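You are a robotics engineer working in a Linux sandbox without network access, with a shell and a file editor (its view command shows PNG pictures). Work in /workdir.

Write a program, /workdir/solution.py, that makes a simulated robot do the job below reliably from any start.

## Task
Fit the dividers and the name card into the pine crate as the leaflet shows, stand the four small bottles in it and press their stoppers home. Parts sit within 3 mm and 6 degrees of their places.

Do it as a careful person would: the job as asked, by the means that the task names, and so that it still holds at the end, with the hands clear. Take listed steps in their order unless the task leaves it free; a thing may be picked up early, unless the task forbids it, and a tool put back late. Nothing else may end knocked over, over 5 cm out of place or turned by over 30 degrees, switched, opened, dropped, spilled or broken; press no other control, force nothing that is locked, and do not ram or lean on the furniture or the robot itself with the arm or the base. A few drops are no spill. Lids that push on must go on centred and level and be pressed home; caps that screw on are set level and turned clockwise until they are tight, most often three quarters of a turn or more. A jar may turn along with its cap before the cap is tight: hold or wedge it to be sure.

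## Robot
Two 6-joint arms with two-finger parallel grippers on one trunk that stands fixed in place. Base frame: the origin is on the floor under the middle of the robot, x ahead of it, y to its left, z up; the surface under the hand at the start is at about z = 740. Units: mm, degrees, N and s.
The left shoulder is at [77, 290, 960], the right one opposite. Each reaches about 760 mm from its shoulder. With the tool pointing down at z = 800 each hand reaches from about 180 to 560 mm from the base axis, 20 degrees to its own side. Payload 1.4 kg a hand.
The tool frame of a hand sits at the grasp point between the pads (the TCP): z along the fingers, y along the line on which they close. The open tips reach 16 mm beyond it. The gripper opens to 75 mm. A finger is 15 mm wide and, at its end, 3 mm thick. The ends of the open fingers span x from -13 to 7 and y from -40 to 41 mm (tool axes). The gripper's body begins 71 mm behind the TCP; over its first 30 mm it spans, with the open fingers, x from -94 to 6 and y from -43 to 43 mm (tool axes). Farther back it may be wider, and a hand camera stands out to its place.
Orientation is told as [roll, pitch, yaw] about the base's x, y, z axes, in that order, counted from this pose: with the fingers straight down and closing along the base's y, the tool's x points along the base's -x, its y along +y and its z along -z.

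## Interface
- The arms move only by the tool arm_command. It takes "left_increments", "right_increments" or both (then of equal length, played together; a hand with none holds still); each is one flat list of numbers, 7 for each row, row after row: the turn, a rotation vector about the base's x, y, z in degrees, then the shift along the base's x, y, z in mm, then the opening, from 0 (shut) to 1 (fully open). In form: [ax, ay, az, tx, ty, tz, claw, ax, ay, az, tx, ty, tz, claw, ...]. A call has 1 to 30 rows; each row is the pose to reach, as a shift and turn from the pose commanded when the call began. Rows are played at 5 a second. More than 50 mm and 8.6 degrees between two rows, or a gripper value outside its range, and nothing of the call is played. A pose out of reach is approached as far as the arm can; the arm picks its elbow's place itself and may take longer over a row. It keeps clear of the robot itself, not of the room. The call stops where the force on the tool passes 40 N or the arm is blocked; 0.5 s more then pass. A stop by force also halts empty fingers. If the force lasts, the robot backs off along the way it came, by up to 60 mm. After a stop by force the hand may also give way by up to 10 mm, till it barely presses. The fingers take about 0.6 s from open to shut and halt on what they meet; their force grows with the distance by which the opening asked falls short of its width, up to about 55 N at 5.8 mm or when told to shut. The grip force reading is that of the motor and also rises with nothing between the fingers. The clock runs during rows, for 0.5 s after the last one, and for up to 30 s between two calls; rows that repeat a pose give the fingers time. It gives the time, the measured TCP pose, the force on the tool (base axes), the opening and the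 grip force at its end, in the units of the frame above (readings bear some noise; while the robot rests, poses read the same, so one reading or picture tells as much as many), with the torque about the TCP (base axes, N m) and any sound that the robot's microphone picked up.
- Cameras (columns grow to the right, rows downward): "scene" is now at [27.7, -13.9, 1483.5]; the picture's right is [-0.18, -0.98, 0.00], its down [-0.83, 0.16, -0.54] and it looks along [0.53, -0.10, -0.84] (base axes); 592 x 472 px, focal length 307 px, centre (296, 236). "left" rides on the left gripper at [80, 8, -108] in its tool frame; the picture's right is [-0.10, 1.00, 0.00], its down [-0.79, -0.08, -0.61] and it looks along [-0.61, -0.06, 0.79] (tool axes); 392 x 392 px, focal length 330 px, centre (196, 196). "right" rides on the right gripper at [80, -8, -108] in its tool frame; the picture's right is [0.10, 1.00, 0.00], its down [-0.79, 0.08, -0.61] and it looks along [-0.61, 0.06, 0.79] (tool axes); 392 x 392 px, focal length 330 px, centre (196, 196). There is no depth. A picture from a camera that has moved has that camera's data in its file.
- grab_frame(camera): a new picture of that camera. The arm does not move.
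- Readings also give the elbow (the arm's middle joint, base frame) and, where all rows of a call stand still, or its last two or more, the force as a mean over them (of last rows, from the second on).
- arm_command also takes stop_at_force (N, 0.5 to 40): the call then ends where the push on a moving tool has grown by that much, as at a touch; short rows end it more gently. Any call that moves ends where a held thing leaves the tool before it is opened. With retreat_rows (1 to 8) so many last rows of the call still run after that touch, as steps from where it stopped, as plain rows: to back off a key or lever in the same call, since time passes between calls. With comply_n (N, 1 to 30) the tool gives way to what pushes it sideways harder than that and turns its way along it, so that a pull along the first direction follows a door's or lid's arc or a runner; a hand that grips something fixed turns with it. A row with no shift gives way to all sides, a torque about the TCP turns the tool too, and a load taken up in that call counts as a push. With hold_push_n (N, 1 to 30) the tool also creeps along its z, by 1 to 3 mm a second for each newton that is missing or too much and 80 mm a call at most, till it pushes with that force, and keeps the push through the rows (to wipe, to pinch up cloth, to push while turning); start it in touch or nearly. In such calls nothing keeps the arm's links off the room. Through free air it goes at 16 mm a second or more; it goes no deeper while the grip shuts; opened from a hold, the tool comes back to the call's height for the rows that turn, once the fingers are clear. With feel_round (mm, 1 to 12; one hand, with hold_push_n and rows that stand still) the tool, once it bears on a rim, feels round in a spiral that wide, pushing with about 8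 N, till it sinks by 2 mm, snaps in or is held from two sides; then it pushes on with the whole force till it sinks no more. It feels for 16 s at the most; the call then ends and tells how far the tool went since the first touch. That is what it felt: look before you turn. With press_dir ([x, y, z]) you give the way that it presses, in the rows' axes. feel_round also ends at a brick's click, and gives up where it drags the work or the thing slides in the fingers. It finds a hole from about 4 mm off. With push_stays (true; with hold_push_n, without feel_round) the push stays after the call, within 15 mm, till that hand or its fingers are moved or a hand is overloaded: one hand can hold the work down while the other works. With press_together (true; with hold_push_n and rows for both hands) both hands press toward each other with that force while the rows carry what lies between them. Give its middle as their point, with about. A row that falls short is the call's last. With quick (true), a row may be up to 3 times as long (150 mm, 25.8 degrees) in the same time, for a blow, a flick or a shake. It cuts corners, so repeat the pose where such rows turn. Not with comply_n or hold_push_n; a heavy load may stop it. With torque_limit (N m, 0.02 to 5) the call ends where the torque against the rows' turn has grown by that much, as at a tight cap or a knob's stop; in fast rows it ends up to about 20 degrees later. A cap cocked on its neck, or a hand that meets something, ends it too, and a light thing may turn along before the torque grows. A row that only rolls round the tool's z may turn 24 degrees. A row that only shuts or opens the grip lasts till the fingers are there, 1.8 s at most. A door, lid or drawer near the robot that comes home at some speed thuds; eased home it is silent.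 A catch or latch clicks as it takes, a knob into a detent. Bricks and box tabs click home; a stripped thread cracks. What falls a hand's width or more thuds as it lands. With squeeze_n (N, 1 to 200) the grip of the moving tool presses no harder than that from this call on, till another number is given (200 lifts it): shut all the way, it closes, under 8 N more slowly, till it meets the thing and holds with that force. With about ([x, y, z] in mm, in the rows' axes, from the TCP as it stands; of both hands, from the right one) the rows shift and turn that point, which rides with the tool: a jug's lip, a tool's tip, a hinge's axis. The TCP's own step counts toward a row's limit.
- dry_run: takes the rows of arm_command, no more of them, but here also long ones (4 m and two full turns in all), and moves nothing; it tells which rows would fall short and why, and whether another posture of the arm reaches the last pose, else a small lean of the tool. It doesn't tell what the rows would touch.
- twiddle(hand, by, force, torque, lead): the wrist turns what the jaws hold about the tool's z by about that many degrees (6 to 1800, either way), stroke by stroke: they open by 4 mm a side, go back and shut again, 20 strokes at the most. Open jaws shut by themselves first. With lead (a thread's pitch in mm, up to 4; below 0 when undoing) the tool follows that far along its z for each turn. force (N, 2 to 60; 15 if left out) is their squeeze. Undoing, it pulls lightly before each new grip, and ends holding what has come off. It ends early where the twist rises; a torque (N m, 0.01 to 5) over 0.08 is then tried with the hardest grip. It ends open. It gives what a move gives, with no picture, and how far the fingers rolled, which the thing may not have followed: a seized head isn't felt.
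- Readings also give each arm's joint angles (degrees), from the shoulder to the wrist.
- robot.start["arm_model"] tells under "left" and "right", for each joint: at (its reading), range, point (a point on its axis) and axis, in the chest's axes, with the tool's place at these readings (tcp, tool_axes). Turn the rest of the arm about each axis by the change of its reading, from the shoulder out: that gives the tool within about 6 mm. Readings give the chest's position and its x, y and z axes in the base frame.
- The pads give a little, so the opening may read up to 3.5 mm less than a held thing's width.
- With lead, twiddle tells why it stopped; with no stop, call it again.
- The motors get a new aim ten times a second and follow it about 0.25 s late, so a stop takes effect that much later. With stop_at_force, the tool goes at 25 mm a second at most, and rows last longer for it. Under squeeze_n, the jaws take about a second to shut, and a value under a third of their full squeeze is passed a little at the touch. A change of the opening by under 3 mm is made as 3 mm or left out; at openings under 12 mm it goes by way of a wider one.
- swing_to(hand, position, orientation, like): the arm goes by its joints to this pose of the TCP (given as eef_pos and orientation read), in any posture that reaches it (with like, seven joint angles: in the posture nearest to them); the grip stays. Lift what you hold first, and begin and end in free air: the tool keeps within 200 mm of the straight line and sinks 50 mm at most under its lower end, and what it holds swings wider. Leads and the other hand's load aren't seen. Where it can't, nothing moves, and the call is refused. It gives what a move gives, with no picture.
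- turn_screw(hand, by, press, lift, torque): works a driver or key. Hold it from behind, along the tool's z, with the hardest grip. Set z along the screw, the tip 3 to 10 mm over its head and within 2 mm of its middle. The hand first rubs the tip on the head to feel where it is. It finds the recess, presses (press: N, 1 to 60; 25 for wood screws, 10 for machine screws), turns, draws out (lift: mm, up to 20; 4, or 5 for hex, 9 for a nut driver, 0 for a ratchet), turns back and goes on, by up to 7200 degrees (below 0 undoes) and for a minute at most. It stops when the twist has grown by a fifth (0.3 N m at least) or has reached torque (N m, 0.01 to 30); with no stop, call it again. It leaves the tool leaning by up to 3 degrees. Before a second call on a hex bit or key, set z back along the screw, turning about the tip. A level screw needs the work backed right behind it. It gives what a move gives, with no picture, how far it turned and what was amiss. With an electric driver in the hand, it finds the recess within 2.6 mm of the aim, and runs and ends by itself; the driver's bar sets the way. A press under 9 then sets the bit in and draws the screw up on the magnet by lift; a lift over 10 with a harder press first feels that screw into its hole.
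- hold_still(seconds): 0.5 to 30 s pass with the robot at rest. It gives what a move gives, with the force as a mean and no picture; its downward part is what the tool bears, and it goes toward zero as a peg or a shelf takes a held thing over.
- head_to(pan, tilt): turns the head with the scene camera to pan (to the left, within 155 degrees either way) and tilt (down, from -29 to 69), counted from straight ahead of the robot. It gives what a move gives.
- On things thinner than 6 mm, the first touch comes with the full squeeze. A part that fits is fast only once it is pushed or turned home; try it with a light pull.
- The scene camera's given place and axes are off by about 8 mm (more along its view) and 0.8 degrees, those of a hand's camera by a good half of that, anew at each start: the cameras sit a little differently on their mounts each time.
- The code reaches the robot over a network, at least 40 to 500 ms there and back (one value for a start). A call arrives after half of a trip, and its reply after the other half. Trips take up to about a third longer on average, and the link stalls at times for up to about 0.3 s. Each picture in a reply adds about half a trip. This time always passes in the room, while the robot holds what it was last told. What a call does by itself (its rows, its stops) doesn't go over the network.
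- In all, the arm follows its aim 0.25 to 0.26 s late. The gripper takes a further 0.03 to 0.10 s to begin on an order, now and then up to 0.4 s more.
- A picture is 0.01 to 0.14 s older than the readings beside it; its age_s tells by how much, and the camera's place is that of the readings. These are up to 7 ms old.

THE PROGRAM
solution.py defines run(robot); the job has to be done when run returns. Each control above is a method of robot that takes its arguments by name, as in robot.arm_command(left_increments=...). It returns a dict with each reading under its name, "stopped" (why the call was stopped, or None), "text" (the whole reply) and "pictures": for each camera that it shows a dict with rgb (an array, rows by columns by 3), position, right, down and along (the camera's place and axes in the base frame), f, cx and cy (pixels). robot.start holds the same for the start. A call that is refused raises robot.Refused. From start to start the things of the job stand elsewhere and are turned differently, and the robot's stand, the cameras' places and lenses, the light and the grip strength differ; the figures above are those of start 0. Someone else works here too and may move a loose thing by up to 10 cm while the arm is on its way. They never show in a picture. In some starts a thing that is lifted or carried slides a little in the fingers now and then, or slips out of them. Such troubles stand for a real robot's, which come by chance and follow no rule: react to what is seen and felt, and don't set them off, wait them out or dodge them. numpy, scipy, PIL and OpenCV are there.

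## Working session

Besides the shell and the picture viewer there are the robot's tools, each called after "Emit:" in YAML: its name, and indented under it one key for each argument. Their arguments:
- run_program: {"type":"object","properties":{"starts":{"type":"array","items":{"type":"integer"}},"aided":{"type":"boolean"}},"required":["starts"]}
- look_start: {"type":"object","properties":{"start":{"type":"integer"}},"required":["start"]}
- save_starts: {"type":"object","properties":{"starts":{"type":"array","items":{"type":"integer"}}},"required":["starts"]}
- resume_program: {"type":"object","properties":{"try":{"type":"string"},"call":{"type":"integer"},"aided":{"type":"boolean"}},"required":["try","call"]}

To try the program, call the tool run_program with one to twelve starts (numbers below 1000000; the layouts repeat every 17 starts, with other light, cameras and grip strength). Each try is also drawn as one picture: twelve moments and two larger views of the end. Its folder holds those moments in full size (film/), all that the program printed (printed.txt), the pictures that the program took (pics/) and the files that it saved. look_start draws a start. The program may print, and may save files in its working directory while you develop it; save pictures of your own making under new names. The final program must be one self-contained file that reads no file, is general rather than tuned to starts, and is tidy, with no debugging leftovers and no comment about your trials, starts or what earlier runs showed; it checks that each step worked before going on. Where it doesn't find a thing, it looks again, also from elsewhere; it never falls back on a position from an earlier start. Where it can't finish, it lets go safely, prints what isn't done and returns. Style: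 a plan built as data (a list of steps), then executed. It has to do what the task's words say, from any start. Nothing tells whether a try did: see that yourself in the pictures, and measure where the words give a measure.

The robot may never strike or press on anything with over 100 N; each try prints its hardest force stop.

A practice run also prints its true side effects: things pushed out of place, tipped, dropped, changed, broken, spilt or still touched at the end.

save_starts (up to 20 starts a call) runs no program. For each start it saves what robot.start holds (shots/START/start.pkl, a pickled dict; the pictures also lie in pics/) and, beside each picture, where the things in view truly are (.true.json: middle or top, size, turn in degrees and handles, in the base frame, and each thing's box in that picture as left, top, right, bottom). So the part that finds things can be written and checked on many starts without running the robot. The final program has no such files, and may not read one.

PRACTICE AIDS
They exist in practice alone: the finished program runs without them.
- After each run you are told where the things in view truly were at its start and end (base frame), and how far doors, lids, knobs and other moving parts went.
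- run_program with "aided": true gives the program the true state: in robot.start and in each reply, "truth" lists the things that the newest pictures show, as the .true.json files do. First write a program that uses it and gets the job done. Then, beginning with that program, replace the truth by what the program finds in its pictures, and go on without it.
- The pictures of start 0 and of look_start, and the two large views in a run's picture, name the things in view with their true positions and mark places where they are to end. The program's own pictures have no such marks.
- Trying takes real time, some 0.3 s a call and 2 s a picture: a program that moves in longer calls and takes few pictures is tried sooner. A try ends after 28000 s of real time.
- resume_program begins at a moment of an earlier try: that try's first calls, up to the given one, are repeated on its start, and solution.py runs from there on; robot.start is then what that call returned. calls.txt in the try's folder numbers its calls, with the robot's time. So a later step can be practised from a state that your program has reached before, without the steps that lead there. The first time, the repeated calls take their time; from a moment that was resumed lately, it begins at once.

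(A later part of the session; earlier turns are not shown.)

```bash
cd /workdir && cat src/b_shapes.py src/d_vision.py
```

```text
# ------------------------------------------------------------------------------ shapes

X, Y, Z = np.eye(3)
RED, GREEN, DARK, ANY = range(4)
TONES = np.array([[3.0, -3.0, 0.0], [-3.0, 3.0, 0.0], [-0.6, -0.6, -0.6], [0.0, 0.0, 0.0]])

Edge = namedtuple("Edge", "points along face other crease tone")
Outline = namedtuple("Outline", "points along outward rim tone")


def straight(start, end, face, other, crease=False, tone=RED, pitch=5.0):
    """Samples of the edge between two faces. A crease also shows where both faces are seen."""
    start, end = np.array(start, float), np.array(end, float)
    count = max(2, int(norm(end - start) / pitch))
    points = start + np.linspace(0.06, 0.94, count)[:, None] * (end - start)
    return Edge(points, *(np.array([v] * count) for v in (unit(end - start), face, other, crease, tone)))


def ring(radius, z, axial, radial=1, slope=0.0, crease=False, tone=ANY, count=36):
    """Samples of the circular edge between a cylinder and an end face, which may slope."""
    out = spin("z", np.arange(count) * 360 / count)[:, :3, 0]
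    return Edge(out * radius + z * Z, np.cross(Z, out), out * radial, unit(axial * Z + slope * out),
                *(np.array([v] * count) for v in (crease, tone)))


def box_edges(solid, **style):
    edges = []
    for along, a, b in ((X, Y, Z), (Y, Z, X), (Z, X, Y)):
        for face, other in itertools.product((a, -a), (b, -b)):
            middle = place_of(solid.pose) + (face + other) * solid.half
            edges.append(straight(middle - along * solid.half, middle + along * solid.half, face, other, **style))
    return edges


class Shape:
    """A rigid part: solids for clearances, edges and turned flanks for fitting it to pictures."""

    def __init__(self, solids, edges=(), flanks=(), balls=None, glass=False):
        self.solids, self.opaque = solids, [] if glass else solids
        self.edges = Edge(*map(np.concatenate, zip(*edges))) if edges else None
        self.flanks = np.array([(*(np.add(low, np.subtract(high, low) * t)), *unit(np.subtract(high, low)), tone)
                                for low, high, count, tone in flanks for t in np.linspace(0, 1, count)])
        self.balls = balls
        self.height = max(s.pose[2, 3] + s.half[2] for s in solids)

    def outline(self, eye):
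        """The edges that may show from the eye, in the part's own frame."""
        edges = self.edges
        ray = unit(eye - edges.points)
        a, b = dot(edges.face, ray), dot(edges.other, ray)
        rim = (a > 0) != (b > 0)
        shown = rim | (edges.crease & (np.minimum(a, b) > 0.03))
        parts = [(edges.points[shown], edges.along[shown], (edges.face + edges.other)[shown],
                  rim[shown], np.where(rim, edges.tone, ANY)[shown])]
        if len(self.flanks):
            r, z, dr, dz, tone = self.flanks.T
            cosine = (r + dr * (eye[2] - z) / dz) / max(norm(eye[:2]), 1e-3)
            shown = abs(cosine) < 0.9
            for side in (1, -1):
                angle = np.arctan2(eye[1], eye[0]) + side * np.arccos(np.clip(cosine, -1, 1))
                out = np.c_[np.cos(angle), np.sin(angle), 0 * angle]
                parts.append([v[shown] for v in (out * r[:, None] + np.outer(z, Z), out * dr[:, None] + np.outer(dz, Z),
                                                 out, shown, tone.astype(int))])
        return Outline(*map(np.concatenate, zip(*parts)))


CRATE_OUT, CRATE_IN, RIM_Z, FLOOR_Z = (65.5, 74.5), (57.6, 66.8), 69.3, 8.0
POCKET_X, POCKET_FLOOR_Z, POCKET_TOP_Z = -70.7, 45.0, 58.0
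CELL = (30.1, 34.6)
DIVIDER_HEIGHT, BOTTLE_HEIGHT, COLLAR_RADIUS = 74.0, 190.0, 13.35
CORK_RADIUS, CORK_LENGTH, CAP_RADIUS, STOPPER_HEIGHT = 8.9, 19.0, 14.4, 31.0


def crate_shape():
    (ox, oy), (ix, iy), top = CRATE_OUT, CRATE_IN, RIM_Z
    solids = [box(-ix, ix, -iy, iy, 0, FLOOR_Z), box(-75.5, -ox, -36, 36, 41.5, POCKET_TOP_Z)]
    edges = []
    for s in (1, -1):
        solids += [box(s * ix, s * ox, -oy, oy, 0, top), box(-ox, ox, s * iy, s * oy, 0, top)]
        edges += [straight((s * ox, -oy, top), (s * ox, oy, top), s * X, Z),
                  straight((-ox, s * oy, top), (ox, s * oy, top), s * Y, Z),
                  straight((s * ix, -iy, top), (s * ix, iy, top), -s * X, Z, crease=True, tone=ANY),
                  straight((-ix, s * iy, top), (ix, s * iy, top), -s * Y, Z, crease=True, tone=ANY),
                  straight((s * ox, -30, 0), (s * ox, 30, 0), s * X, -Z),
                  straight((-25, s * oy, 0), (25, s * oy, 0), s * Y, -Z)]
        edges += [straight((s * ox, t * oy, 12), (s * ox, t * oy, top), s * X, t * Y) for t in (1, -1)]
    return Shape(solids, edges)


def plate_shape(length, thickness, height):
    """A plate standing along y, with its origin in the middle of its lower edge."""
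    solid = box(-thickness / 2, thickness / 2, -length / 2, length / 2, 0, height)
    balls = [(0, y, z, 4) for y in np.linspace(3 - length / 2, length / 2 - 3, 9) for z in np.linspace(4, height - 4, 4)]
    return Shape([solid], box_edges(solid, crease=True, pitch=4.0), balls=np.array(balls))


def bottle_shape():
    """Origin in the middle of the base. The pink filling and the collar are what shows."""
    solids = [cylinder(25.5, 0, 108), cylinder(22, 108, 120), cylinder(17.5, 120, 133),
              cylinder(12.3, 133, 168), cylinder(COLLAR_RADIUS, 168, BOTTLE_HEIGHT)]
    edges = [ring(COLLAR_RADIUS, BOTTLE_HEIGHT, 1, crease=True), ring(9.4, BOTTLE_HEIGHT, 1, -1),
             ring(COLLAR_RADIUS, 168, -1), ring(9.7, 152.1, 1, tone=RED, count=20),
             ring(23, 105, 1, slope=2.5, tone=RED), ring(23, 4, -1, tone=RED)]
    flanks = [((23.1, 7), (23.1, 22), 7, RED), ((23.1, 78), (23.1, 100), 10, RED), ((22.65, 107), (10.75, 137), 12, RED),
              ((9.8, 141), (9.8, 150), 4, RED), ((COLLAR_RADIUS, 170), (COLLAR_RADIUS, 188), 7, ANY)]
    balls = [(0, 0, z, 26) for z in (26, 48, 70, 92, 108)] + [(0, 0, 135, 18), (0, 0, 158, 14), (0, 0, 178, 16)]
    balls += [(*19.5 * spin("z", a)[:2, 0], 6, 6) for a in range(0, 360, 45)]
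    return Shape(solids, edges, flanks, np.array(balls), glass=True)


def stopper_shape():
    """Origin in the middle of the cork's end."""
    solids = [cylinder(CORK_RADIUS, 0, CORK_LENGTH), cylinder(CAP_RADIUS, CORK_LENGTH, STOPPER_HEIGHT)]
    edges = [ring(CAP_RADIUS - 0.3, STOPPER_HEIGHT, 1, crease=True, tone=DARK), ring(CAP_RADIUS, CORK_LENGTH, -1, tone=DARK),
             ring(CORK_RADIUS - 1.8, 0, -1, tone=RED, count=20)]
    flanks = [((CAP_RADIUS, CORK_LENGTH + 2), (CAP_RADIUS, STOPPER_HEIGHT - 2), 5, DARK),
              ((CORK_RADIUS, 3), (CORK_RADIUS, CORK_LENGTH - 2), 6, RED)]
    return Shape(solids, edges, flanks, np.array([(0, 0, 9, 9.5), (0, 0, 24, 15.5)]))


class Fingers:
    """The outline of the two fingers as their own camera sees them, in the tool frame."""

    opaque = []
    CORNERS = np.array([[-52.1, 2.34, -36.9], [-26.0, 0.59, -7.6], [-17.5, 0.05, 1.85], [-4.95, 0.0, 15.5],
                        [5.1, 0.12, 16.0], [5.95, 2.63, 16.0], [6.1, 7.5, -11.7], [6.4, 22.45, -48.0]])

    def __init__(self, opening):
        self.sides = [(self.CORNERS + opening / 2 * Y) * (1, s, 1) for s in (1, -1)]

    def outline(self, eye):
        points, along, outward = [], [], []
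        for sign, corners in zip((1, -1), self.sides):
            for start, end, count in zip(corners, corners[1:], (14, 6, 6, 2, 2, 12, 14)):
                points += [start + (end - start) * (k + 0.5) / count for k in range(count)]
                along += [unit(end - start)] * count
                outward += [sign * np.cross(end - start, start - eye)] * count
        count = len(points)
        return Outline(np.array(points), np.array(along), np.array(outward), np.ones(count, bool), np.full(count, DARK))


CRATE, BOTTLE, STOPPER = crate_shape(), bottle_shape(), stopper_shape()
NAMES = {BOTTLE: "bottle", STOPPER: "stopper"}  # the round parts, which may stand anywhere
LONG_DIVIDER = plate_shape(132, 5, DIVIDER_HEIGHT)
SHORT_DIVIDER = plate_shape(114, 5, DIVIDER_HEIGHT)
CARD = plate_shape(64, 3, 52)
FOUR_BOTTLES = Shape([box(-56, 56, -60, 60, 0, 115), box(-44, 44, -48, 48, 0, BOTTLE_HEIGHT + 12)])
BOARD_SOLID = box(-160, 160, -400, 400, TABLE_Z - BOARD_Z, 0)
BOARD = Shape([BOARD_SOLID], box_edges(BOARD_SOLID, tone=GREEN, pitch=12.0))


class Thing:
    """A part and where it is thought to be; doubt is how far off that may be."""

    def __init__(self, name, shape, pose, doubt=0.0):
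        self.name, self.shape, self.pose, self.doubt = name, shape, pose, doubt
        self.seat = self.grasp = None  # the name of the seat that it is in or over, and how it was last gripped
        self.origin, self.moves, self.snapped = pose, 0, False  # origin: where it last stood loose

    @property
    def middle(self):
        return apply(self.pose, [(0, 0, self.shape.height / 2)])[0]

    def solids(self, pose=None, grown=0.0):
        pose = self.pose if pose is None else pose
        return [Solid(pose @ s.pose, s.half + grown, s.round) for s in self.shape.solids]


# ------------------------------------------------------------------------------ vision

def camera_pose(picture):
    pose = shift(*picture["position"])
    pose[:3, :3] = Rotation.from_matrix(np.c_[picture["right"], picture["down"], picture["along"]]).as_matrix()
    return pose


class View:
    """A picture, its camera's pose, and what of the robot stands in its way."""

    def __init__(self, picture, pose, balls=None, arm=None):
        self.picture, self.rgb = picture, picture["rgb"].astype(np.float32) + 12
        red, green, blue = np.moveaxis(np.log(cv2.GaussianBlur(self.rgb, (0, 0), 0.6)), -1, 0)
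        self.tints = np.dstack([red - green, blue - green, (red + green + blue) / 3])
        self.focal, self.centre = picture["f"], np.array([picture["cx"], picture["cy"]])
        self.pose, self.arm = pose, arm
        self.balls = balls or (np.zeros((0, 3)), np.zeros(0))
        self.free = np.pad(np.ones(np.subtract(self.rgb.shape[:2], 8), np.uint8), 4)
        if arm:
            self.angles, self.opening = arm.angles, arm.opening

    def grain(self):
        """For each pixel the direction across its edge, as a vector of twice the angle that is long on clear edges."""
        down, right = np.gradient(np.log(cv2.GaussianBlur(self.rgb, (0, 0), 0.9)), axis=(0, 1))
        strength = dot(right, right) + dot(down, down) + 0.025 ** 2
        return np.dstack([dot(right, right) - dot(down, down), 2 * dot(right, down)]) / strength[..., None]

    def mask_fingers(self):
        to_camera = inverse(self.arm.mount)
        self.free[4:-4, 4:-4] = 1
        for corners in Fingers(self.opening).sides:
            outline = self.pixels(apply(to_camera, np.r_[corners, [corners[-1] * (1, 1.2, 1.3)]])).astype(np.int32)
            cv2.fillPoly(self.free, [outline], 0)
            cv2.polylines(self.free, [outline], True, 0, 7)
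        self.free[int(self.pixels(apply(to_camera, [(7, 0, -56)]))[0, 1]):] = 0

    def pixels(self, points):
        """Picture coordinates of points given in the camera's frame."""
        return points[..., :2] / np.maximum(points[..., 2:], 1.0) * self.focal + self.centre

    def project(self, points):
        return self.pixels(apply(inverse(self.pose), points.reshape(-1, 3))).reshape(points.shape[:-1] + (2,))

    def cover(self, solids):
        """The pixels that these solids cover."""
        covered = np.zeros(self.free.shape, np.uint8)
        for pose, half, is_round in solids:
            ring_points = spin("z", np.arange(0, 360, 30))[:, :2, 0] if is_round else itertools.product((1, -1), repeat=2)
            corners = apply(inverse(self.pose) @ pose, np.array([(*p, z) for p in ring_points for z in (1, -1)]) * half)
            if corners[:, 2].min() > 20:
                cv2.fillConvexPoly(covered, cv2.convexHull(self.pixels(corners).astype(np.int32)), 1)
        return covered > 0

    def lookup(self, image, pixels):
        column, row = (np.clip(np.nan_to_num(pixels[..., k]), 0, image.shape[1 - k] - 1).astype(int) for k in (0, 1))
        return image[row, column]

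    def shows(self, points, solids, camera=None):
        """Which of these points are in the picture and not hidden."""
        camera = self.pose if camera is None else camera
        seen = self.lookup(self.free, self.pixels(apply(inverse(camera), points))) > 0
        seen[seen] = in_sight(place_of(camera), points[seen], solids, self.balls)
        return seen

    def edges(self, pixels, normals, tones, reach):
        """Offsets and strengths of the edges that cross each normal within reach."""
        steps = np.arange(-reach - 3, reach + 3.01, 0.5)
        sideways = np.arange(-2, 3)[:, None] * (normals[:, None, None, ::-1] * (-1, 1))
        grid = (pixels[:, None, None] + steps[:, None, None] * normals[:, None, None] + sideways - 0.5).astype(np.float32)
        colours = cv2.remap(self.rgb, grid.reshape(len(pixels), -1, 2), None, cv2.INTER_LINEAR,
                            borderMode=cv2.BORDER_REPLICATE).reshape(len(pixels), len(steps), 5, 3).mean(2)
        slope = 2 * gaussian_filter1d(colours, 1.6, axis=1, order=1)
        level = gaussian_filter1d(colours, 4.0, axis=1)
        toned = -dot(slope / level, TONES[tones][:, None])
        size = norm(slope) / colours.mean((1, 2))[:, None]
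        size = np.where((tones == ANY)[:, None], size, toned if reach > 4 else size * (toned > -0.3 * size))
        before, here, after = size[:, :-2], size[:, 1:-1], size[:, 2:]
        peak = (here > before) & (here >= after) & (here > 0.035) & (abs(steps[1:-1]) <= reach)
        offsets = steps[1:-1] + 0.25 * (before - after) / np.minimum(before - 2 * here + after, -1e-9)
        strengths = np.where(peak, here, 0)
        return offsets, np.where(strengths > 0.35 * strengths.max(1, keepdims=True), strengths, 0)


def in_sight(eye, points, solids, balls):
    centres, radii = balls
    ray = unit(points - eye)
    along = np.clip(ray @ (centres - eye).T, 0, norm(points - eye)[:, None])
    behind_robot = (norm(eye + along[..., None] * ray[:, None] - centres) < radii).any(1)
    return ~behind_robot & ~solids.hide(eye, points)


Term = namedtuple("Term", "view shape poses screens")  # poses(x) gives the camera's and the shape's pose
Fit = namedtuple("Fit", "x covariance support count")


class Match:
    """The edges of one picture that lie near one shape's outline."""

    def __init__(self, term, x, reach):
        self.term = view, shape, poses, screens = term
        camera, pose = poses(x)
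        to_camera = inverse(camera) @ pose
        eye = place_of(inverse(to_camera))
        outline = shape.outline(eye)
        pixels_per_mm = view.focal / np.median(norm(outline.points - eye))
        self.reach = float(np.clip(reach * pixels_per_mm, 2, 45))
        solids = Solids(screens + [Solid(pose @ s.pose, s.half, s.round) for s in shape.opaque])
        keep = view.shows(apply(pose, outline.points + 0.3 * unit(outline.outward)), solids, camera)
        keep &= outline.rim | (pixels_per_mm > 0.5)
        if self.reach > 6 and (outline.tone[keep] != ANY).sum() > 15:
            keep &= outline.tone != ANY
        self.points, self.tones = outline.points[keep], outline.tone[keep]
        self.pixels, ahead, outside = (view.pixels(apply(to_camera, self.points + 0.2 * unit(step)))
                                       for step in (0 * self.points, outline.along[keep], outline.outward[keep]))
        normals = unit(ahead - self.pixels)[:, ::-1] * (-1, 1)
        self.normals = normals * np.where(dot(normals, outside - self.pixels) < 0, -1, 1)[:, None]
        if keep.any():
            self.offsets, self.strengths = view.edges(self.pixels, self.normals, self.tones, self.reach)
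        else:
            self.offsets = self.strengths = np.zeros((0, 1))

    def position(self, x):
        camera, pose = self.term.poses(x)
        return dot(self.term.view.pixels(apply(inverse(camera) @ pose, self.points)) - self.pixels, self.normals)

    def misfit(self, position, scale):
        """Distance to the best edge for each sample, and whether it has one."""
        gaps = self.offsets - position[:, None]
        best = np.argmax(self.strengths / (1 + (gaps / scale) ** 2), 1)[:, None]
        return np.take_along_axis(gaps, best, 1)[:, 0], np.take_along_axis(self.strengths, best, 1)[:, 0] > 0


def fit(terms, spread, reach, start=None):
    """Find the parameters (zero, give or take spread) that lay the outlines on the pictures' edges.

    The search begins reach mm wide and narrows. Support is, for each term, the share of the
    visible outline that ends on an edge.
    """
    prior = np.diag(1 / np.square(np.asarray(spread, float)))
    x = np.zeros(len(prior)) if start is None else np.array(start, float)
    reaches = [reach * 0.55 ** k for k in range(12) if reach * 0.55 ** k > 1.5] + [1.2, 0.8]
    for reach in reaches:
        matches = [Match(term, x, reach) for term in terms]
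        origin, bases = x, [m.position(x) for m in matches]
        slopes = [np.array([m.position(x + step) - base for step in 0.01 * np.eye(len(x))]).T / 0.01
                  for m, base in zip(matches, bases)]
        for share in (0.6, 0.4, 0.28, 0.22, 0.22):
            information, pull, hits = prior.copy(), -prior @ x, []
            for m, base, slope in zip(matches, bases, slopes):
                scale = share * m.reach
                gap, found = m.misfit(base + slope @ (x - origin), scale)
                weight = found / (1 + (gap / scale) ** 2) ** 2 / (3 * scale ** 2)
                information += slope.T @ (slope * weight[:, None])
                pull += slope.T @ (weight * gap)
                hits.append(found & (abs(gap) < 1.0))
            x = x + np.linalg.solve(information, pull)
    return Fit(x, np.linalg.inv(information), [h.sum() / max(len(h), 1) for h in hits], [int(h.sum()) for h in hits])


def slide(term, spread, reach):
    """Parameters that shift the whole outline, by up to reach pixels, to where it parts two tones best."""
    view, x = term.view, np.zeros(len(spread))
    match = Match(term, x, 30)
    if len(match.points) < 10:
        return x
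    steps = np.arange(-reach, reach + 1, 2.5)
    shifts = np.stack(np.meshgrid(steps, steps), -1).reshape(-1, 1, 2)
    logs = np.log(cv2.GaussianBlur(view.rgb, (0, 0), 2))
    inner, outer = (match.pixels + shifts + step * match.normals for step in (-4, 4))
    contrast = dot(view.lookup(logs, inner) - view.lookup(logs, outer), TONES[match.tones]).clip(-0.3, 0.6)
    best = shifts[np.argmax((contrast * view.lookup(view.free, inner) * view.lookup(view.free, outer)).mean(1)), 0]
    slope = np.array([match.position(step) - match.position(x) for step in 0.01 * np.diag(spread)]).T / 0.01
    return np.linalg.solve(slope.T @ slope + 30 * np.eye(len(x)), slope.T @ match.normals @ best) * spread


def snap(terms, spread, reach):
    """Parameters that shift each outline, by up to reach mm, to where the picture's edges run along it."""
    x = np.zeros(len(spread))
    information, pull = np.eye(len(x)), np.zeros(len(x))
    for term in terms:
        view, match = term.view, Match(term, x, 0)
        if len(match.points) < 10:
            continue
        camera, pose = term.poses(x)
        pixels = min(reach * view.focal / np.median(norm(apply(inverse(camera) @ pose, match.points))), 45)
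        steps = np.arange(-int(pixels), int(pixels) + 1.0)
        shifts = np.stack(np.meshgrid(steps, steps), -1).reshape(-1, 2)
        doubled = np.c_[match.normals[:, 0] ** 2 - match.normals[:, 1] ** 2, 2 * match.normals.prod(1)]
        scores = dot(view.lookup(view.grain, match.pixels + shifts[:, None]), doubled).mean(1)
        best = np.argmax(scores * (1 - 0.15 * norm(shifts) / pixels))
        slope = np.array([match.position(step) - match.position(x) for step in 0.01 * np.diag(spread)]).T / 0.01
        information += max(scores[best], 0) ** 2 * slope.T @ slope
        pull += max(scores[best], 0) ** 2 * slope.T @ match.normals @ shifts[best]
    return np.linalg.solve(information, pull) * spread


def refine(view, shape, pose, spread, reach, screens):
    """The pose of one shape that fits one picture best, with the fit."""
    result = fit([Term(view, shape, lambda x: (view.pose, moved(pose, x)), screens)], spread, reach)
    return moved(pose, result.x), result
```

```bash
cd /workdir && cat src/a_geometry.py src/f_rig.py; cat dev/ev.py dev/rd.py dev/ed.py
```

```text
"""Assemble the bottle crate: two dividers, the name card, four bottles and their stoppers.

The head camera maps the table. The hand cameras are calibrated on their own fingers and on
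the crate, and then measure every part before it is gripped, while it is held and after it is
let go. The job is a list of steps (see plan), each with an action and a check.
Units are mm, degrees and N; poses are 4 x 4 matrices in the robot's base frame.
"""
import contextlib
import functools
import itertools
from collections import Counter, namedtuple

import cv2
import numpy as np
from scipy.ndimage import gaussian_filter1d
from scipy.optimize import least_squares
from scipy.sparse.csgraph import dijkstra
from scipy.spatial.transform import Rotation

TABLE_Z = 740.0
BOARD_Z = 749.0
UP = np.array([0.0, 0.0, 1.0])


class Trouble(Exception):
    """Something did not go as intended; the step may be tried again."""


# ---------------------------------------------------------------------------- geometry

def shift(x=0.0, y=0.0, z=0.0):
    pose = np.tile(np.eye(4), np.broadcast(x, y, z).shape + (1, 1))
    pose[..., 0, 3], pose[..., 1, 3], pose[..., 2, 3] = x, y, z
    return pose


def spin(axis, degrees):
    """Turn about a coordinate axis ("x", "y" or "z"); the angle may be an array."""
    i, j = {"x": (1, 2), "y": (2, 0), "z": (0, 1)}[axis]
    angle = np.radians(degrees)
    pose = np.tile(np.eye(4), np.shape(angle) + (1, 1))
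    pose[..., i, i] = pose[..., j, j] = np.cos(angle)
    pose[..., j, i] = np.sin(angle)
    pose[..., i, j] = -np.sin(angle)
    return pose


def motion(six):
    """Pose from a rotation vector and a shift."""
    pose = np.eye(4)
    pose[:3, :3] = cv2.Rodrigues(np.radians(np.asarray(six[:3], float)))[0]
    pose[:3, 3] = six[3:]
    return pose


def turn_of(pose):
    return Rotation.from_matrix(pose[..., :3, :3]).as_rotvec(degrees=True)


def inverse(pose):
    return np.linalg.inv(pose)


def apply(pose, points):
    return np.asarray(points, float) @ np.swapaxes(pose[..., :3, :3], -1, -2) + pose[..., None, :3, 3]


def place_of(pose):
    return pose[..., :3, 3]


def difference(goal, pose):
    """Turn and shift, in base axes, that lead from pose to goal."""
    return np.concatenate([turn_of(goal @ inverse(pose)), place_of(goal) - place_of(pose)], -1)


def moved(pose, six):
    """The pose turned about its own origin and shifted, in base axes."""
    result = motion(six)
    result[:3, :3] = result[:3, :3] @ pose[:3, :3]
    result[:3, 3] += pose[:3, 3]
    return result


def about(point, six):
    """The motion that turns about a point and shifts, in base axes."""
    return moved(shift(*point), six) @ shift(*-point)


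def between(start, end, count):
    """Poses along the straight line from start (left out) to end."""
    step = difference(end, start)
    return np.array([moved(start, step * (k + 1) / count) for k in range(count)])


def norm(vectors):
    return np.linalg.norm(vectors, axis=-1)


def unit(vectors):
    return vectors / np.maximum(norm(vectors), 1e-9)[..., None]


def dot(a, b):
    return (a * b).sum(-1)


def lean_of(pose):
    return float(np.degrees(np.arccos(np.clip(pose[2, 2], -1, 1))))


def heading_of(pose):
    """The direction in which the pose's z axis leans."""
    return float(np.degrees(np.arctan2(pose[1, 2], pose[0, 2])))


Solid = namedtuple("Solid", "pose half round")


def box(x0, x1, y0, y1, z0, z1):
    low, high = np.array([x0, y0, z0], float), np.array([x1, y1, z1], float)
    return Solid(shift(*(low + high) / 2), abs(high - low) / 2, False)


def cylinder(radius, z0, z1):
    return Solid(shift(z=(z0 + z1) / 2), np.array([radius, radius, (z1 - z0) / 2]), True)


class Solids:
    """Boxes and cylinders, for distances and for lines of sight."""

    def __init__(self, solids):
        self.inward = inverse(np.array([s.pose for s in solids]).reshape(-1, 4, 4))
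        self.half = np.array([s.half for s in solids]).reshape(-1, 1, 3)
        self.round = np.array([s.round for s in solids], bool)

    def distance(self, points):
        """Distance of each point from the nearest solid, below zero inside it."""
        local = apply(self.inward, points.reshape(-1, 3))
        beyond = abs(local) - self.half
        beyond[self.round, :, 0] = norm(local[self.round, :, :2]) - self.half[self.round, :, 0]
        beyond[self.round, :, 1] = -1e3
        distance = norm(np.maximum(beyond, 0)) + np.minimum(beyond.max(-1), 0)
        return distance.min(0, initial=1e3).reshape(points.shape[:-1])

    def hide(self, eye, points):
        """Which points lie behind a solid, seen from the eye."""
        half = self.half - 0.6
        start = apply(self.inward, eye[None])
        ray = apply(self.inward, points) - start + 1e-7
        ends = np.array([(-half - start) / ray, (half - start) / ray])
        enter, leave = ends.min(0), ends.max(0)
        a, b = dot(ray[..., :2], ray[..., :2]), dot(ray[..., :2], start[..., :2])
        root = b * b - a * (dot(start[..., :2], start[..., :2]) - half[..., 0] ** 2)
        reach = np.sign(root) * np.sqrt(abs(root))
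        enter[self.round, :, 0] = ((-b - reach) / a)[self.round]
        leave[self.round, :, 0] = ((-b + reach) / a)[self.round]
        enter, leave = enter.max(-1), leave.min(-1)
        return ((enter < leave) & (enter < 1) & (leave > 0)).any(0)


# ---------------------------------------------------------------------- moving, looking

FRICTION = np.array([0.28, 0.5, 0.5, 0.42, 0.42, 0.35])  # degrees by which each joint may trail its command
FADING = np.array([2.1, -1.85, 1.6, -1.35, 1.1, -0.9, 0.7, -0.5, 0.3, 0])
PARKED = np.array([55.0, 0, -10, 80, 0, 0])
BOTTLE_WEIGHT, BOTTLE_BALANCE = 3.55, (0, 0, 70)
FULL_SQUEEZE, LIGHT_SQUEEZE = 200, 12


class Rig:
    """The robot's motions and pictures."""

    def __init__(self, robot):
        self.robot = robot
        self.arms = [Arm(side, robot.start) for side in ("left", "right")]
        self.room = Room(self.arms)
        self.head_error = np.eye(4)
        self.heard = ""

    def command(self, control, **arguments):
        try:
            reply = getattr(self.robot, control)(**arguments)
        except self.robot.Refused as refusal:
            raise Trouble(f"{control} was refused: {refusal}")
        if "left_eef_pos" in reply:
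            for arm in self.arms:
                arm.read(reply)
        self.heard += str(reply.get("heard") or "")
        return reply

    def play(self, arm, angles, **options):
        """Command the arm through these postures, one a row."""
        rows, last = [], arm.aim
        for pose in joint_frames(arm.base, np.clip(np.atleast_2d(angles), *(LIMITS + [[0.1], [-0.1]])))[6]:
            step = difference(pose, last)
            rows += list(between(last, pose, int(max(norm(step[:3]) / 8, norm(step[3:]) / 45)) + 1))
            last = pose
        for chunk in np.array_split(np.array(rows), (len(rows) - 1) // 30 + 1):
            increments = np.c_[difference(chunk, arm.aim), np.full(len(chunk), arm.claw)]
            reply = self.command("arm_command", **{arm.side + "_increments": increments.ravel().tolist()}, **options)
            arm.aim = chunk[-1]
            hindrance = reply["stopped"] or next((reply[key] for key in reply if "out of reach" in key), None)
            if hindrance:
                arm.aim, arm.goal, arm.astray = joint_frames(arm.base, self.lead(arm, arm.angles))[6], arm.angles, True
                raise Trouble(f"the {arm.side} arm was stopped: {hindrance}")

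    def lead(self, arm, angles):
        """The command at which the arm, with its load, comes to rest at these angles."""
        return angles - arm.weight * yielding(arm, angles, apply(arm.grip, [BOTTLE_BALANCE])[0]) if arm.weight else angles

    def follow(self, arm, path, pitch=34.0):
        rows = []
        for a, b in zip(path, path[1:]):
            rows += [*along_path(a, b, pitch), b]
        self.play(arm, self.lead(arm, np.array(rows + [path[-1]])))
        arm.goal, arm.trim = path[-1], np.zeros(3)

    def travel(self, arm, goal, *onward):
        """Take the arm to a posture by a free way. The other arm makes room if it must, also for the onward postures."""
        if joint_room(goal) < 0:
            raise Trouble(f"out of the {arm.side} arm's reach")
        other, postures = self.room.other(arm), np.array([goal, *onward])
        crowded = self.room.spacing(arm, *arm.balls(postures[joint_room(postures) >= 0], arm.opening)).min() < 15
        path = None if crowded and not self.parked(other) else self.room.route(arm, goal)
        if path is None and not self.parked(other):
            self.park(other)
            path = self.room.route(arm, goal)
        if path is None:
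            raise Trouble(f"no free way for the {arm.side} arm")
        self.follow(arm, path)

    def parked(self, arm):
        return sweep(arm.angles, PARKED * (arm.sign, 1, 1, 1, 1, 1)) < 40

    def park(self, arm):
        if not self.parked(arm):
            path = self.room.route(arm, PARKED * (arm.sign, 1, 1, 1, 1, 1))
            if path is None:
                raise Trouble(f"no free way out for the {arm.side} arm")
            self.follow(arm, path)
        if arm.astray and not arm.held:
            self.glide(arm, [arm.tool()], calm=1)
            arm.aim, arm.goal, arm.astray = arm.reading, arm.angles, False

    def glide(self, arm, tools, pitch=8.0, shake=0.0, calm=0.0, pivot=(0, 0, 0)):
        """Move the tool along straight lines through these poses, pitch mm a row.

        A dither frees the joints from their friction: shake is its strength on the way, and calm
        that with which it begins to fade at the end. It leaves the pivot (tool frame) nearly still.
        """
        last, rows = arm.tool(arm.goal), []
        for tool in tools:
            step = difference(tool, last)
            rows += list(between(last, tool, int(max(norm(step[3:]), 4 * norm(step[:3])) / pitch) + 1))
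            last = tool
        angles, goal = arm.solve(shift(*arm.trim) @ rows), arm.solve(last)
        if joint_room(np.r_[angles, [goal]]).min() < -1:
            raise Trouble(f"out of the {arm.side} arm's reach")
        fading = FADING[abs(FADING) <= 2.1 * calm]
        dither = np.r_[-1.6 * shake * (-1.0) ** np.arange(len(angles))[::-1] * np.sign(fading[0] + 1e-9), fading]
        angles = np.r_[angles, [angles[-1]] * len(fading)]
        self.play(arm, self.lead(arm, angles) + np.outer(dither, quiet_dither(arm, angles[-1], pivot)))
        arm.goal = goal

    def settle(self, arm, tool, pivot=(0, 0, 0), within=0.9, shake=0.0):
        """Bring the tool to this pose in free air, trimming the command until the pivot rests there."""
        for _ in range(4):
            self.glide(arm, [tool], pitch=5, shake=shake, calm=1, pivot=pivot)
            lag = self.lag(arm, pivot)
            arm.trim = np.clip(arm.trim - 0.5 * lag, -5, 5)
            if norm(lag * (1, 1, 0.3)) < within:
                return

    def lag(self, arm, point=(0, 0, 0)):
        """How far a point of the hand is from where it was sent."""
        return (apply(arm.tool(), [point]) - apply(arm.tool(arm.goal), [point]))[0]

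    def set_fingers(self, arm, opening, rows=4, squeeze=FULL_SQUEEZE):
        if (arm.claw, arm.squeeze) != (opening / WIDEST, squeeze):
            arm.claw, arm.squeeze = opening / WIDEST, squeeze
            self.play(arm, [joint_angles(arm.base, arm.aim)] * rows, squeeze_n=squeeze)

    def view(self, arm):
        """A new picture from a hand's camera."""
        picture = self.command("grab_frame", camera=arm.side)["pictures"][arm.side]
        other = self.room.other(arm)
        view = View(picture, arm.tool() @ arm.mount, other.balls(other.angles, other.opening), arm)
        view.mask_fingers()
        return view

    def overview(self):
        """A new picture from the head's camera."""
        picture = self.command("grab_frame", camera="scene")["pictures"]["scene"]
        centres, radii = map(np.concatenate, zip(*(arm.balls(arm.angles, arm.opening) for arm in self.arms)))
        return View(picture, camera_pose(picture) @ self.head_error, (centres, radii + 8))


def yielding(arm, angles, point):
    """Degrees by which the joints give way to one newton that pulls down on a point of the hand."""
    return weight_torques(joint_frames(arm.base, angles), [(6, point, 1.0)]) / STIFFNESS


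def quiet_dither(arm, angles, pivot):
    """The pattern of joint steps, each as large as its friction, that moves the pivot least."""
    patterns = np.array(list(itertools.product((1,), *[(1, -1)] * 5))) * FRICTION
    points = apply(joint_frames(arm.base, np.r_[[angles], angles + patterns])[6], [pivot])[:, 0]
    return patterns[np.argmin(norm(points[1:] - points[0]))]
"""offline re-run of saved gauge calls, against the truth"""
from off import *
import prog,os,re
_c={}
def getlog(run):
    if _c.get('run')!=run: _c.update(run=run,log=log_of(run))
    return _c['log']
def base_of(run):
    return int(os.path.basename(sorted(glob.glob(f'/workdir/runs/{run}/st/*_step.pkl'))[0])[:3]) if getlog(run)[0][2].get('time_s',0)>1 else 0
def state(run,tag):
    log=getlog(run);f=glob.glob(f'/workdir/runs/{run}/st/{tag}*.pkl')[0]
    return load_state(f,lambda i:log[i[0]][2]['pictures'][i[1]] if i else None)
def tags(run,kind='gauge'): return sorted((os.path.basename(f)[:-4] for f in glob.glob(f'/workdir/runs/{run}/st/*_{kind}.pkl')),key=lambda t:int(t.split('_')[0]))
def origin(run):
    if _c.get('o',(None,))[0]!=run:
        _c['o']=(run,next(np.array(t['centre'])+(5,0,-35) for n,k,o in getlog(run) for t in o.get('truth') or [] if 'bottle crate' in t['name']))
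    return _c['o'][1]
def truth_at(run,n):
    log=getlog(run);T=[];n-=base_of(run)
    while log[n][0]=='grab_frame': T+=[t for t in log[n][2]['truth'] if 'centre' in t];n-=1
    return T
def middle(job,thing):
    top=max(s.pose[2,3]+s.half[2] for s in thing.shape.solids)
    return apply(inverse(job.crate.pose)@thing.pose,[(0,0,top/2)])[0]
def error(run,n,job,thing):
    key={'bottle':'wine bottle'}.get(thing.name,thing.name);m=middle(job,thing);o=origin(run)
    T=[t for t in truth_at(run,n) if key in t['name']]
    if not T: return None,None
    t=min(T,key=lambda t:norm(t['centre']-o-m))
    return (m-(t['centre']-o),t) if norm(t['centre']-o-m)<25 else (None,None)
if __name__=='__main__':
  for run in sys.argv[2:]:
    line='';last=None
    for tag in tags(run):
        job,views,subjects,reach,hands=state(run,tag);n=int(tag.split('_')[0]);th=list(subjects)[0]
        if not hands or not re.search(sys.argv[1],th.name): continue
        if last is not None and n-last>15 and th in [a.held for a in job.arms]: line+='\n'
        last=n;ok=job.gauge(views,subjects,reach,hands);e,t=error(run,n,job,th)
        line+=f' {n}'+('' if ok else '!')+(':?' if e is None else ':(%.1f %.1f %.1f)'%tuple(e))+('' if e is None or th.name!='stopper' or th in [a.held for a in job.arms] else 'z%d'%t['centre'][2])
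    print(run,'\n'+line)
"""rd.py run from to [regex]: condensed say.txt"""
import sys,re,glob
f=glob.glob(f'/workdir/runs/{sys.argv[1]}*/say.txt')[0];a,b=int(sys.argv[2]),int(sys.argv[3]);n=0
for l in open(f):
    m=re.match(r'\[(\d+) \d+s\] ',l)
    if m: n=int(m[1]);l=f'{n} '+l[m.end():]
    if not a<=n<=b or (len(sys.argv)>4 and not re.search(sys.argv[4],l)): continue
    l=re.sub(r' trim \[.*?\]| \| crate \[.*','',l.rstrip());l=re.sub(r'-0\.0\b','0.0',l);l=re.sub(r'\.0\b','',l);l=re.sub(r',? +',' ',l).replace("'",'').replace('[ ','[').replace(' ]',']')
    print(l[:230])
def sub(f,a,b):
    p=f'/workdir/src/{f}.py';s=open(p).read();assert s.count(a)==1,(f,s.count(a),a);open(p,'w').write(s.replace(a,b))
def span(f,a,b,new):
    p=f'/workdir/src/{f}.py';s=open(p).read();assert s.count(a)==1,(f,s.count(a),a);i=s.index(a);j=s.index(b,i+1) if b else len(s);open(p,'w').write(s[:i]+new+s[j:])
```

```bash
cd /workdir && python3 dev/rd.py 020_start120 140 260
```

```text
141 gauge [name card crate] n [[49 54] [61 148]] sup [0.9 0.92] x [[0.3 0 0.2 0.1 1.5 0.4] [0.1 -0.2 0.3 -1.9 1.1 -0.1] [0.1 0.6 -0.1 0.3 0.2 -2]]
147 gauge [name card crate] calm n [[46 52] [55 142]] sup [0.85 0.99] x [[0 0 0 0.2 0 0.3] [-0.1 0 0 0 -0.3 -0.4] [0 0.2 0 0.2 0 -0.4]]
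147 aim [[5.2 -1.2 7.2] [5.5 -1.2 6.3]] lag [5.27 -1.71 6.16]
153 gauge [name card crate] calm n [[50 51] [56 144]] sup [0.89 0.97] x [[0 0 0 -0.2 -0.1 0.3] [0 0 0 0 0.2 -0.2] [0 0.2 0 0.1 0 -0.3]]
153 aim [[3.9 -1 7.9] [4.3 -1 6.4]] lag [4.25 -1.26 6.52]
159 gauge [name card crate] calm n [[47 51] [57 144]] sup [0.86 0.99] x [[0 0 -0.1 -0.6 -0.6 0.5] [0 0 0 0.1 0.1 0.1] [0 -0.1 0 0.2 0 0]]
159 aim [[4 -1.1 8.2] [4.6 -1.1 6.2]] lag [4.87 -0.68 6.77]
165 gauge [name card crate] calm n [[48 50] [57 144]] sup [0.86 0.96] x [[0 0 0 0 -0.2 0] [0 0 -0.1 0 -0.2 -0.2] [0 0 0 0.1 0 -0.1]]
165 aim [[4 -1.2 8.2] [4.6 -1.2 6.1]] lag [4.3 -1.13 7.08]
166 pass lag [4.55 -1.49 19.35] (0 0)
167 pass lag [0.62 1.73 4.21] (0 1.2)
168 land lag [0.54 0.12 6.59]
168 release lag [0.54 0.12 6.59]
173 gauge [name card crate] n [[49 40] [75 162]] sup [0.68 0.96] x [[0.1 -0.2 0 -1 -0.8 -1] [0.1 0.1 -0.1 0.3 0.2 -0.1] [0.3 1 0.1 -0.8 -0.2 -1.4]]
173 ===== fit the name card
173 look left 253 0.87 [-204. 32. 124.]
175 look right 7 0.87 [-7. -272. 123.]
178 gauge [name card crate] n [[11 51] [162 170]] sup [0.49 0.97] x [[-0.1 -0.1 0 -1.3 -0.6 -1.1] [0 -0.1 0.1 0 -0.1 -0.1] [0.1 -0.5 -0.1 0.7 0.6 0]]
178 plan name card [460. 42. 824.] 1 left tilt 20 [-0. -11. 51.] lean 1 score 23 direct
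182 gauge [name card] n [[37]] sup [0.8] x [[0 0.7 0.3 0.6 2.1 -1.3]]
184 gauge [name card] n [[49 32]] sup [0.62] x [[0 -0.2 0.2 0 -0.2 -0.2]]
187 closed 2.5 lag [0.16 0.57 0.07] off [-0.13 0.03 -0.36 -0.48 -0.23 0.26]
188 lifted 2.5 [-0.07 0.12 -1.8]
190 gauge [name card] n [[41]] sup [0.79] x [[0.4 0.9 -0.5 -2.5 0.3 -0.2]]
191 survey None [(array([424. -214. 749.]) 0 0.97) (array([588. -268. 749.]) 0 0.94) (array([606. -188. 749.]) 0 0.9)]
192 look right 3 0.93 [-238. -215. 59.]
196 gauge [name card crate] n [[43 33] [58 111]] sup [0.56 0.88] x [[0.2 -0.1 0.2 0.3 -0.1 -1.1] [0.2 -0.4 0 -1 -0.4 -2.1] [0 -0.2 -0.1 -0.4 0 1.9]]
202 gauge [name card crate] calm n [[48 30] [57 96]] sup [0.57 0.88] x [[0 0 0 -0.4 -0.8 0.9] [0 0 0 -0.5 0 -0.2] [-0.1 0.1 0 -0.2 0 0.1]]
202 aim [[5.1 -2.7 8] [5.7 -2.8 6.5]] lag [5.73 -1.84 6.39]
208 gauge [name card crate] n [[45 37] [58 103]] sup [0.61 0.91] x [[0 -0.1 0.1 0.3 1.5 0.9] [0.1 -0.1 0.1 0 -0.5 -0.2] [0.1 2.8 0.3 0.9 -0.1 0.3]]
208 aim [[4.5 2.2 6.9] [5.4 2.2 8]] lag [4.53 -2.36 6.81]
214 gauge [name card crate] calm n [[44 38] [59 103]] sup [0.61 0.92] x [[0.1 0 0 0.2 0.3 -0.7] [0 0 0 -0.3 0.2 -0.1] [-0.1 0.5 0 -0.5 0 -0.3]]
214 aim [[4.5 1.3 7.2] [4.7 1.3 6.6]] lag [4.35 0.83 7.05]
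220 gauge [name card crate] calm n [[45 35] [59 102]] sup [0.59 0.93] x [[0 0 0 -0.1 -0.1 -0.1] [0 0 0 0 0.2 0.1] [0 0 0 -0.2 0 -0.1]]
220 aim [[4.5 0.2 7.3] [4.5 0.2 6.6]] lag [4.62 0.47 6.86]
221 pass lag [4.72 -0.37 18.44] (0 0)
222 pass lag [-1.11 -0.43 7.89] (0 1.2)
223 pass lag [0.32 0.45 -2.14] (0 -1.2)
224 land lag [0.93 0.07 3.23]
224 release lag [0.93 0.07 3.23]
229 gauge [name card crate] n [[57 21] [81 102]] sup [0.58 0.93] x [[0.2 0 -0.2 -1.5 -1.4 0.2] [0 -0.1 -0.2 -0.5 0.7 -0.3] [0.3 0.4 -0.1 -1 -0.7 0.7]]
229 ===== fit the name card
229 look left 261 0.93 [-132. 155. 154.]
231 look right 41 0.93 [-121. -223. 179.]
234 gauge [name card crate] n [[28 37] [150 165]] sup [0.47 0.98] x [[0.1 0 -0.1 -1.6 -1.5 -0.6] [0 -0.2 0.2 -1.3 1.7 -0.3] [0.3 0.2 0.2 0.4 -1.3 0.3]]
234 plan name card [460. 40. 823.] 0 left tilt 20 [-0. -11. 51.] lean 0 score 24 direct
238 gauge [name card] n [[34]] sup [0.85] x [[0 0.9 0.1 -0.6 -0.5 0]]
240 gauge [name card] n [[34 46]] sup [0.71] x [[0.1 -0.2 -0.1 0.2 -1.4 -1.1]]
243 closed 2.5 lag [0.74 0.18 0.08] off [-0.03 -0.02 -0.47 -0.17 -0.93 0.16]
244 lifted 2.5 [0.1 1.09 -0.08]
246 gauge [name card] n [[46]] sup [0.87] x [[0.4 0.9 -0.4 -1 0.2 0.4]]
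247 survey None [(array([424. -213. 749.]) 0 0.97) (array([588. -268. 749.]) 0 0.93) (array([606. -188. 749.]) 0 0.9)]
248 look right 2 0.87 [6. -284. 139.]
251 gauge [name card crate] n [[48 54] [57 181]] sup [0.84 0.96] x [[0.1 0.1 0.1 0.7 0.9 -0.4] [0 -0.1 0.1 -0.4 -0.2 -0.9] [-0.2 -0.1 0.1 0.9 -0.1 -1]]
257 gauge [name card crate] calm n [[46 41] [56 171]] sup [0.72 0.98] x [[0 0 0 0 0 0.2] [0 0 0.1 -0.2 0.5 0.4] [0 0.2 0 0 0 -0.3]]
257 aim [[5.2 -0.4 8.7] [5.2 -0.4 8.2]] lag [5.18 -0.69 7.94]
```

```bash
cd /workdir && ls runs/020_start120 runs/020_start120/dbg | head -150 | tr '\n' ' '; grep -h -c adjust runs/020_*/say.txt runs/013_*/say.txt | tr '\n' ' '
```

```text
runs/020_start120: calls.txt dbg film film.png log.pkl pics printed.txt say.txt solution.py st  runs/020_start120/dbg: 031.jpg 033.jpg 038.jpg 044.jpg 048.jpg 055.jpg 059.jpg 061.jpg 071.jpg 073.jpg 077.jpg 081.jpg 091.jpg 093.jpg 100.jpg 106.jpg 112.jpg 116.jpg 126.jpg 128.jpg 130.jpg 136.jpg 141.jpg 147.jpg 153.jpg 159.jpg 165.jpg 173.jpg 178.jpg 182.jpg 184.jpg 190.jpg 196.jpg 202.jpg 208.jpg 214.jpg 220.jpg 229.jpg 234.jpg 238.jpg 240.jpg 246.jpg 251.jpg 257.jpg 263.jpg 269.jpg 275.jpg 285.jpg 290.jpg 294.jpg 296.jpg 302.jpg 307.jpg 312.jpg 319.jpg 324.jpg 328.jpg 330.jpg 337.jpg 343.jpg 349.jpg 356.jpg 361.jpg 365.jpg 367.jpg 373.jpg 378.jpg 383.jpg 391.jpg 396.jpg 401.jpg 403.jpg 409.jpg 414.jpg 419.jpg 423.jpg 430.jpg 435.jpg 438.jpg 440.jpg 447.jpg 453.jpg 460.jpg 467.jpg 477.jpg 480.jpg 482.jpg 486.jpg 492.jpg 496.jpg 502.jpg 508.jpg 515.jpg 525.jpg 528.jpg 530.jpg 534.jpg 542.jpg 546.jpg 550.jpg 557.jpg 561.jpg 571.jpg 575.jpg 577.jpg 583.jpg 596.jpg 599.jpg 601.jpg 606.jpg 620.jpg 623.jpg 625.jpg 630.jpg 644.jpg 647.jpg 649.jpg 655.jpg 669.jpg 672.jpg 674.jpg 679.jpg 685.jpg 690.jpg 697.jpg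 707.jpg 711.jpg 713.jpg 718.jpg 723.jpg 729.jpg 732.jpg 739.jpg 754.jpg 756.jpg 762.jpg 768.jpg 3 1 4 5 3 3 4 7 7 2 8 3 5 5 9 17 10 5 3 8 6 5 2 5 
```

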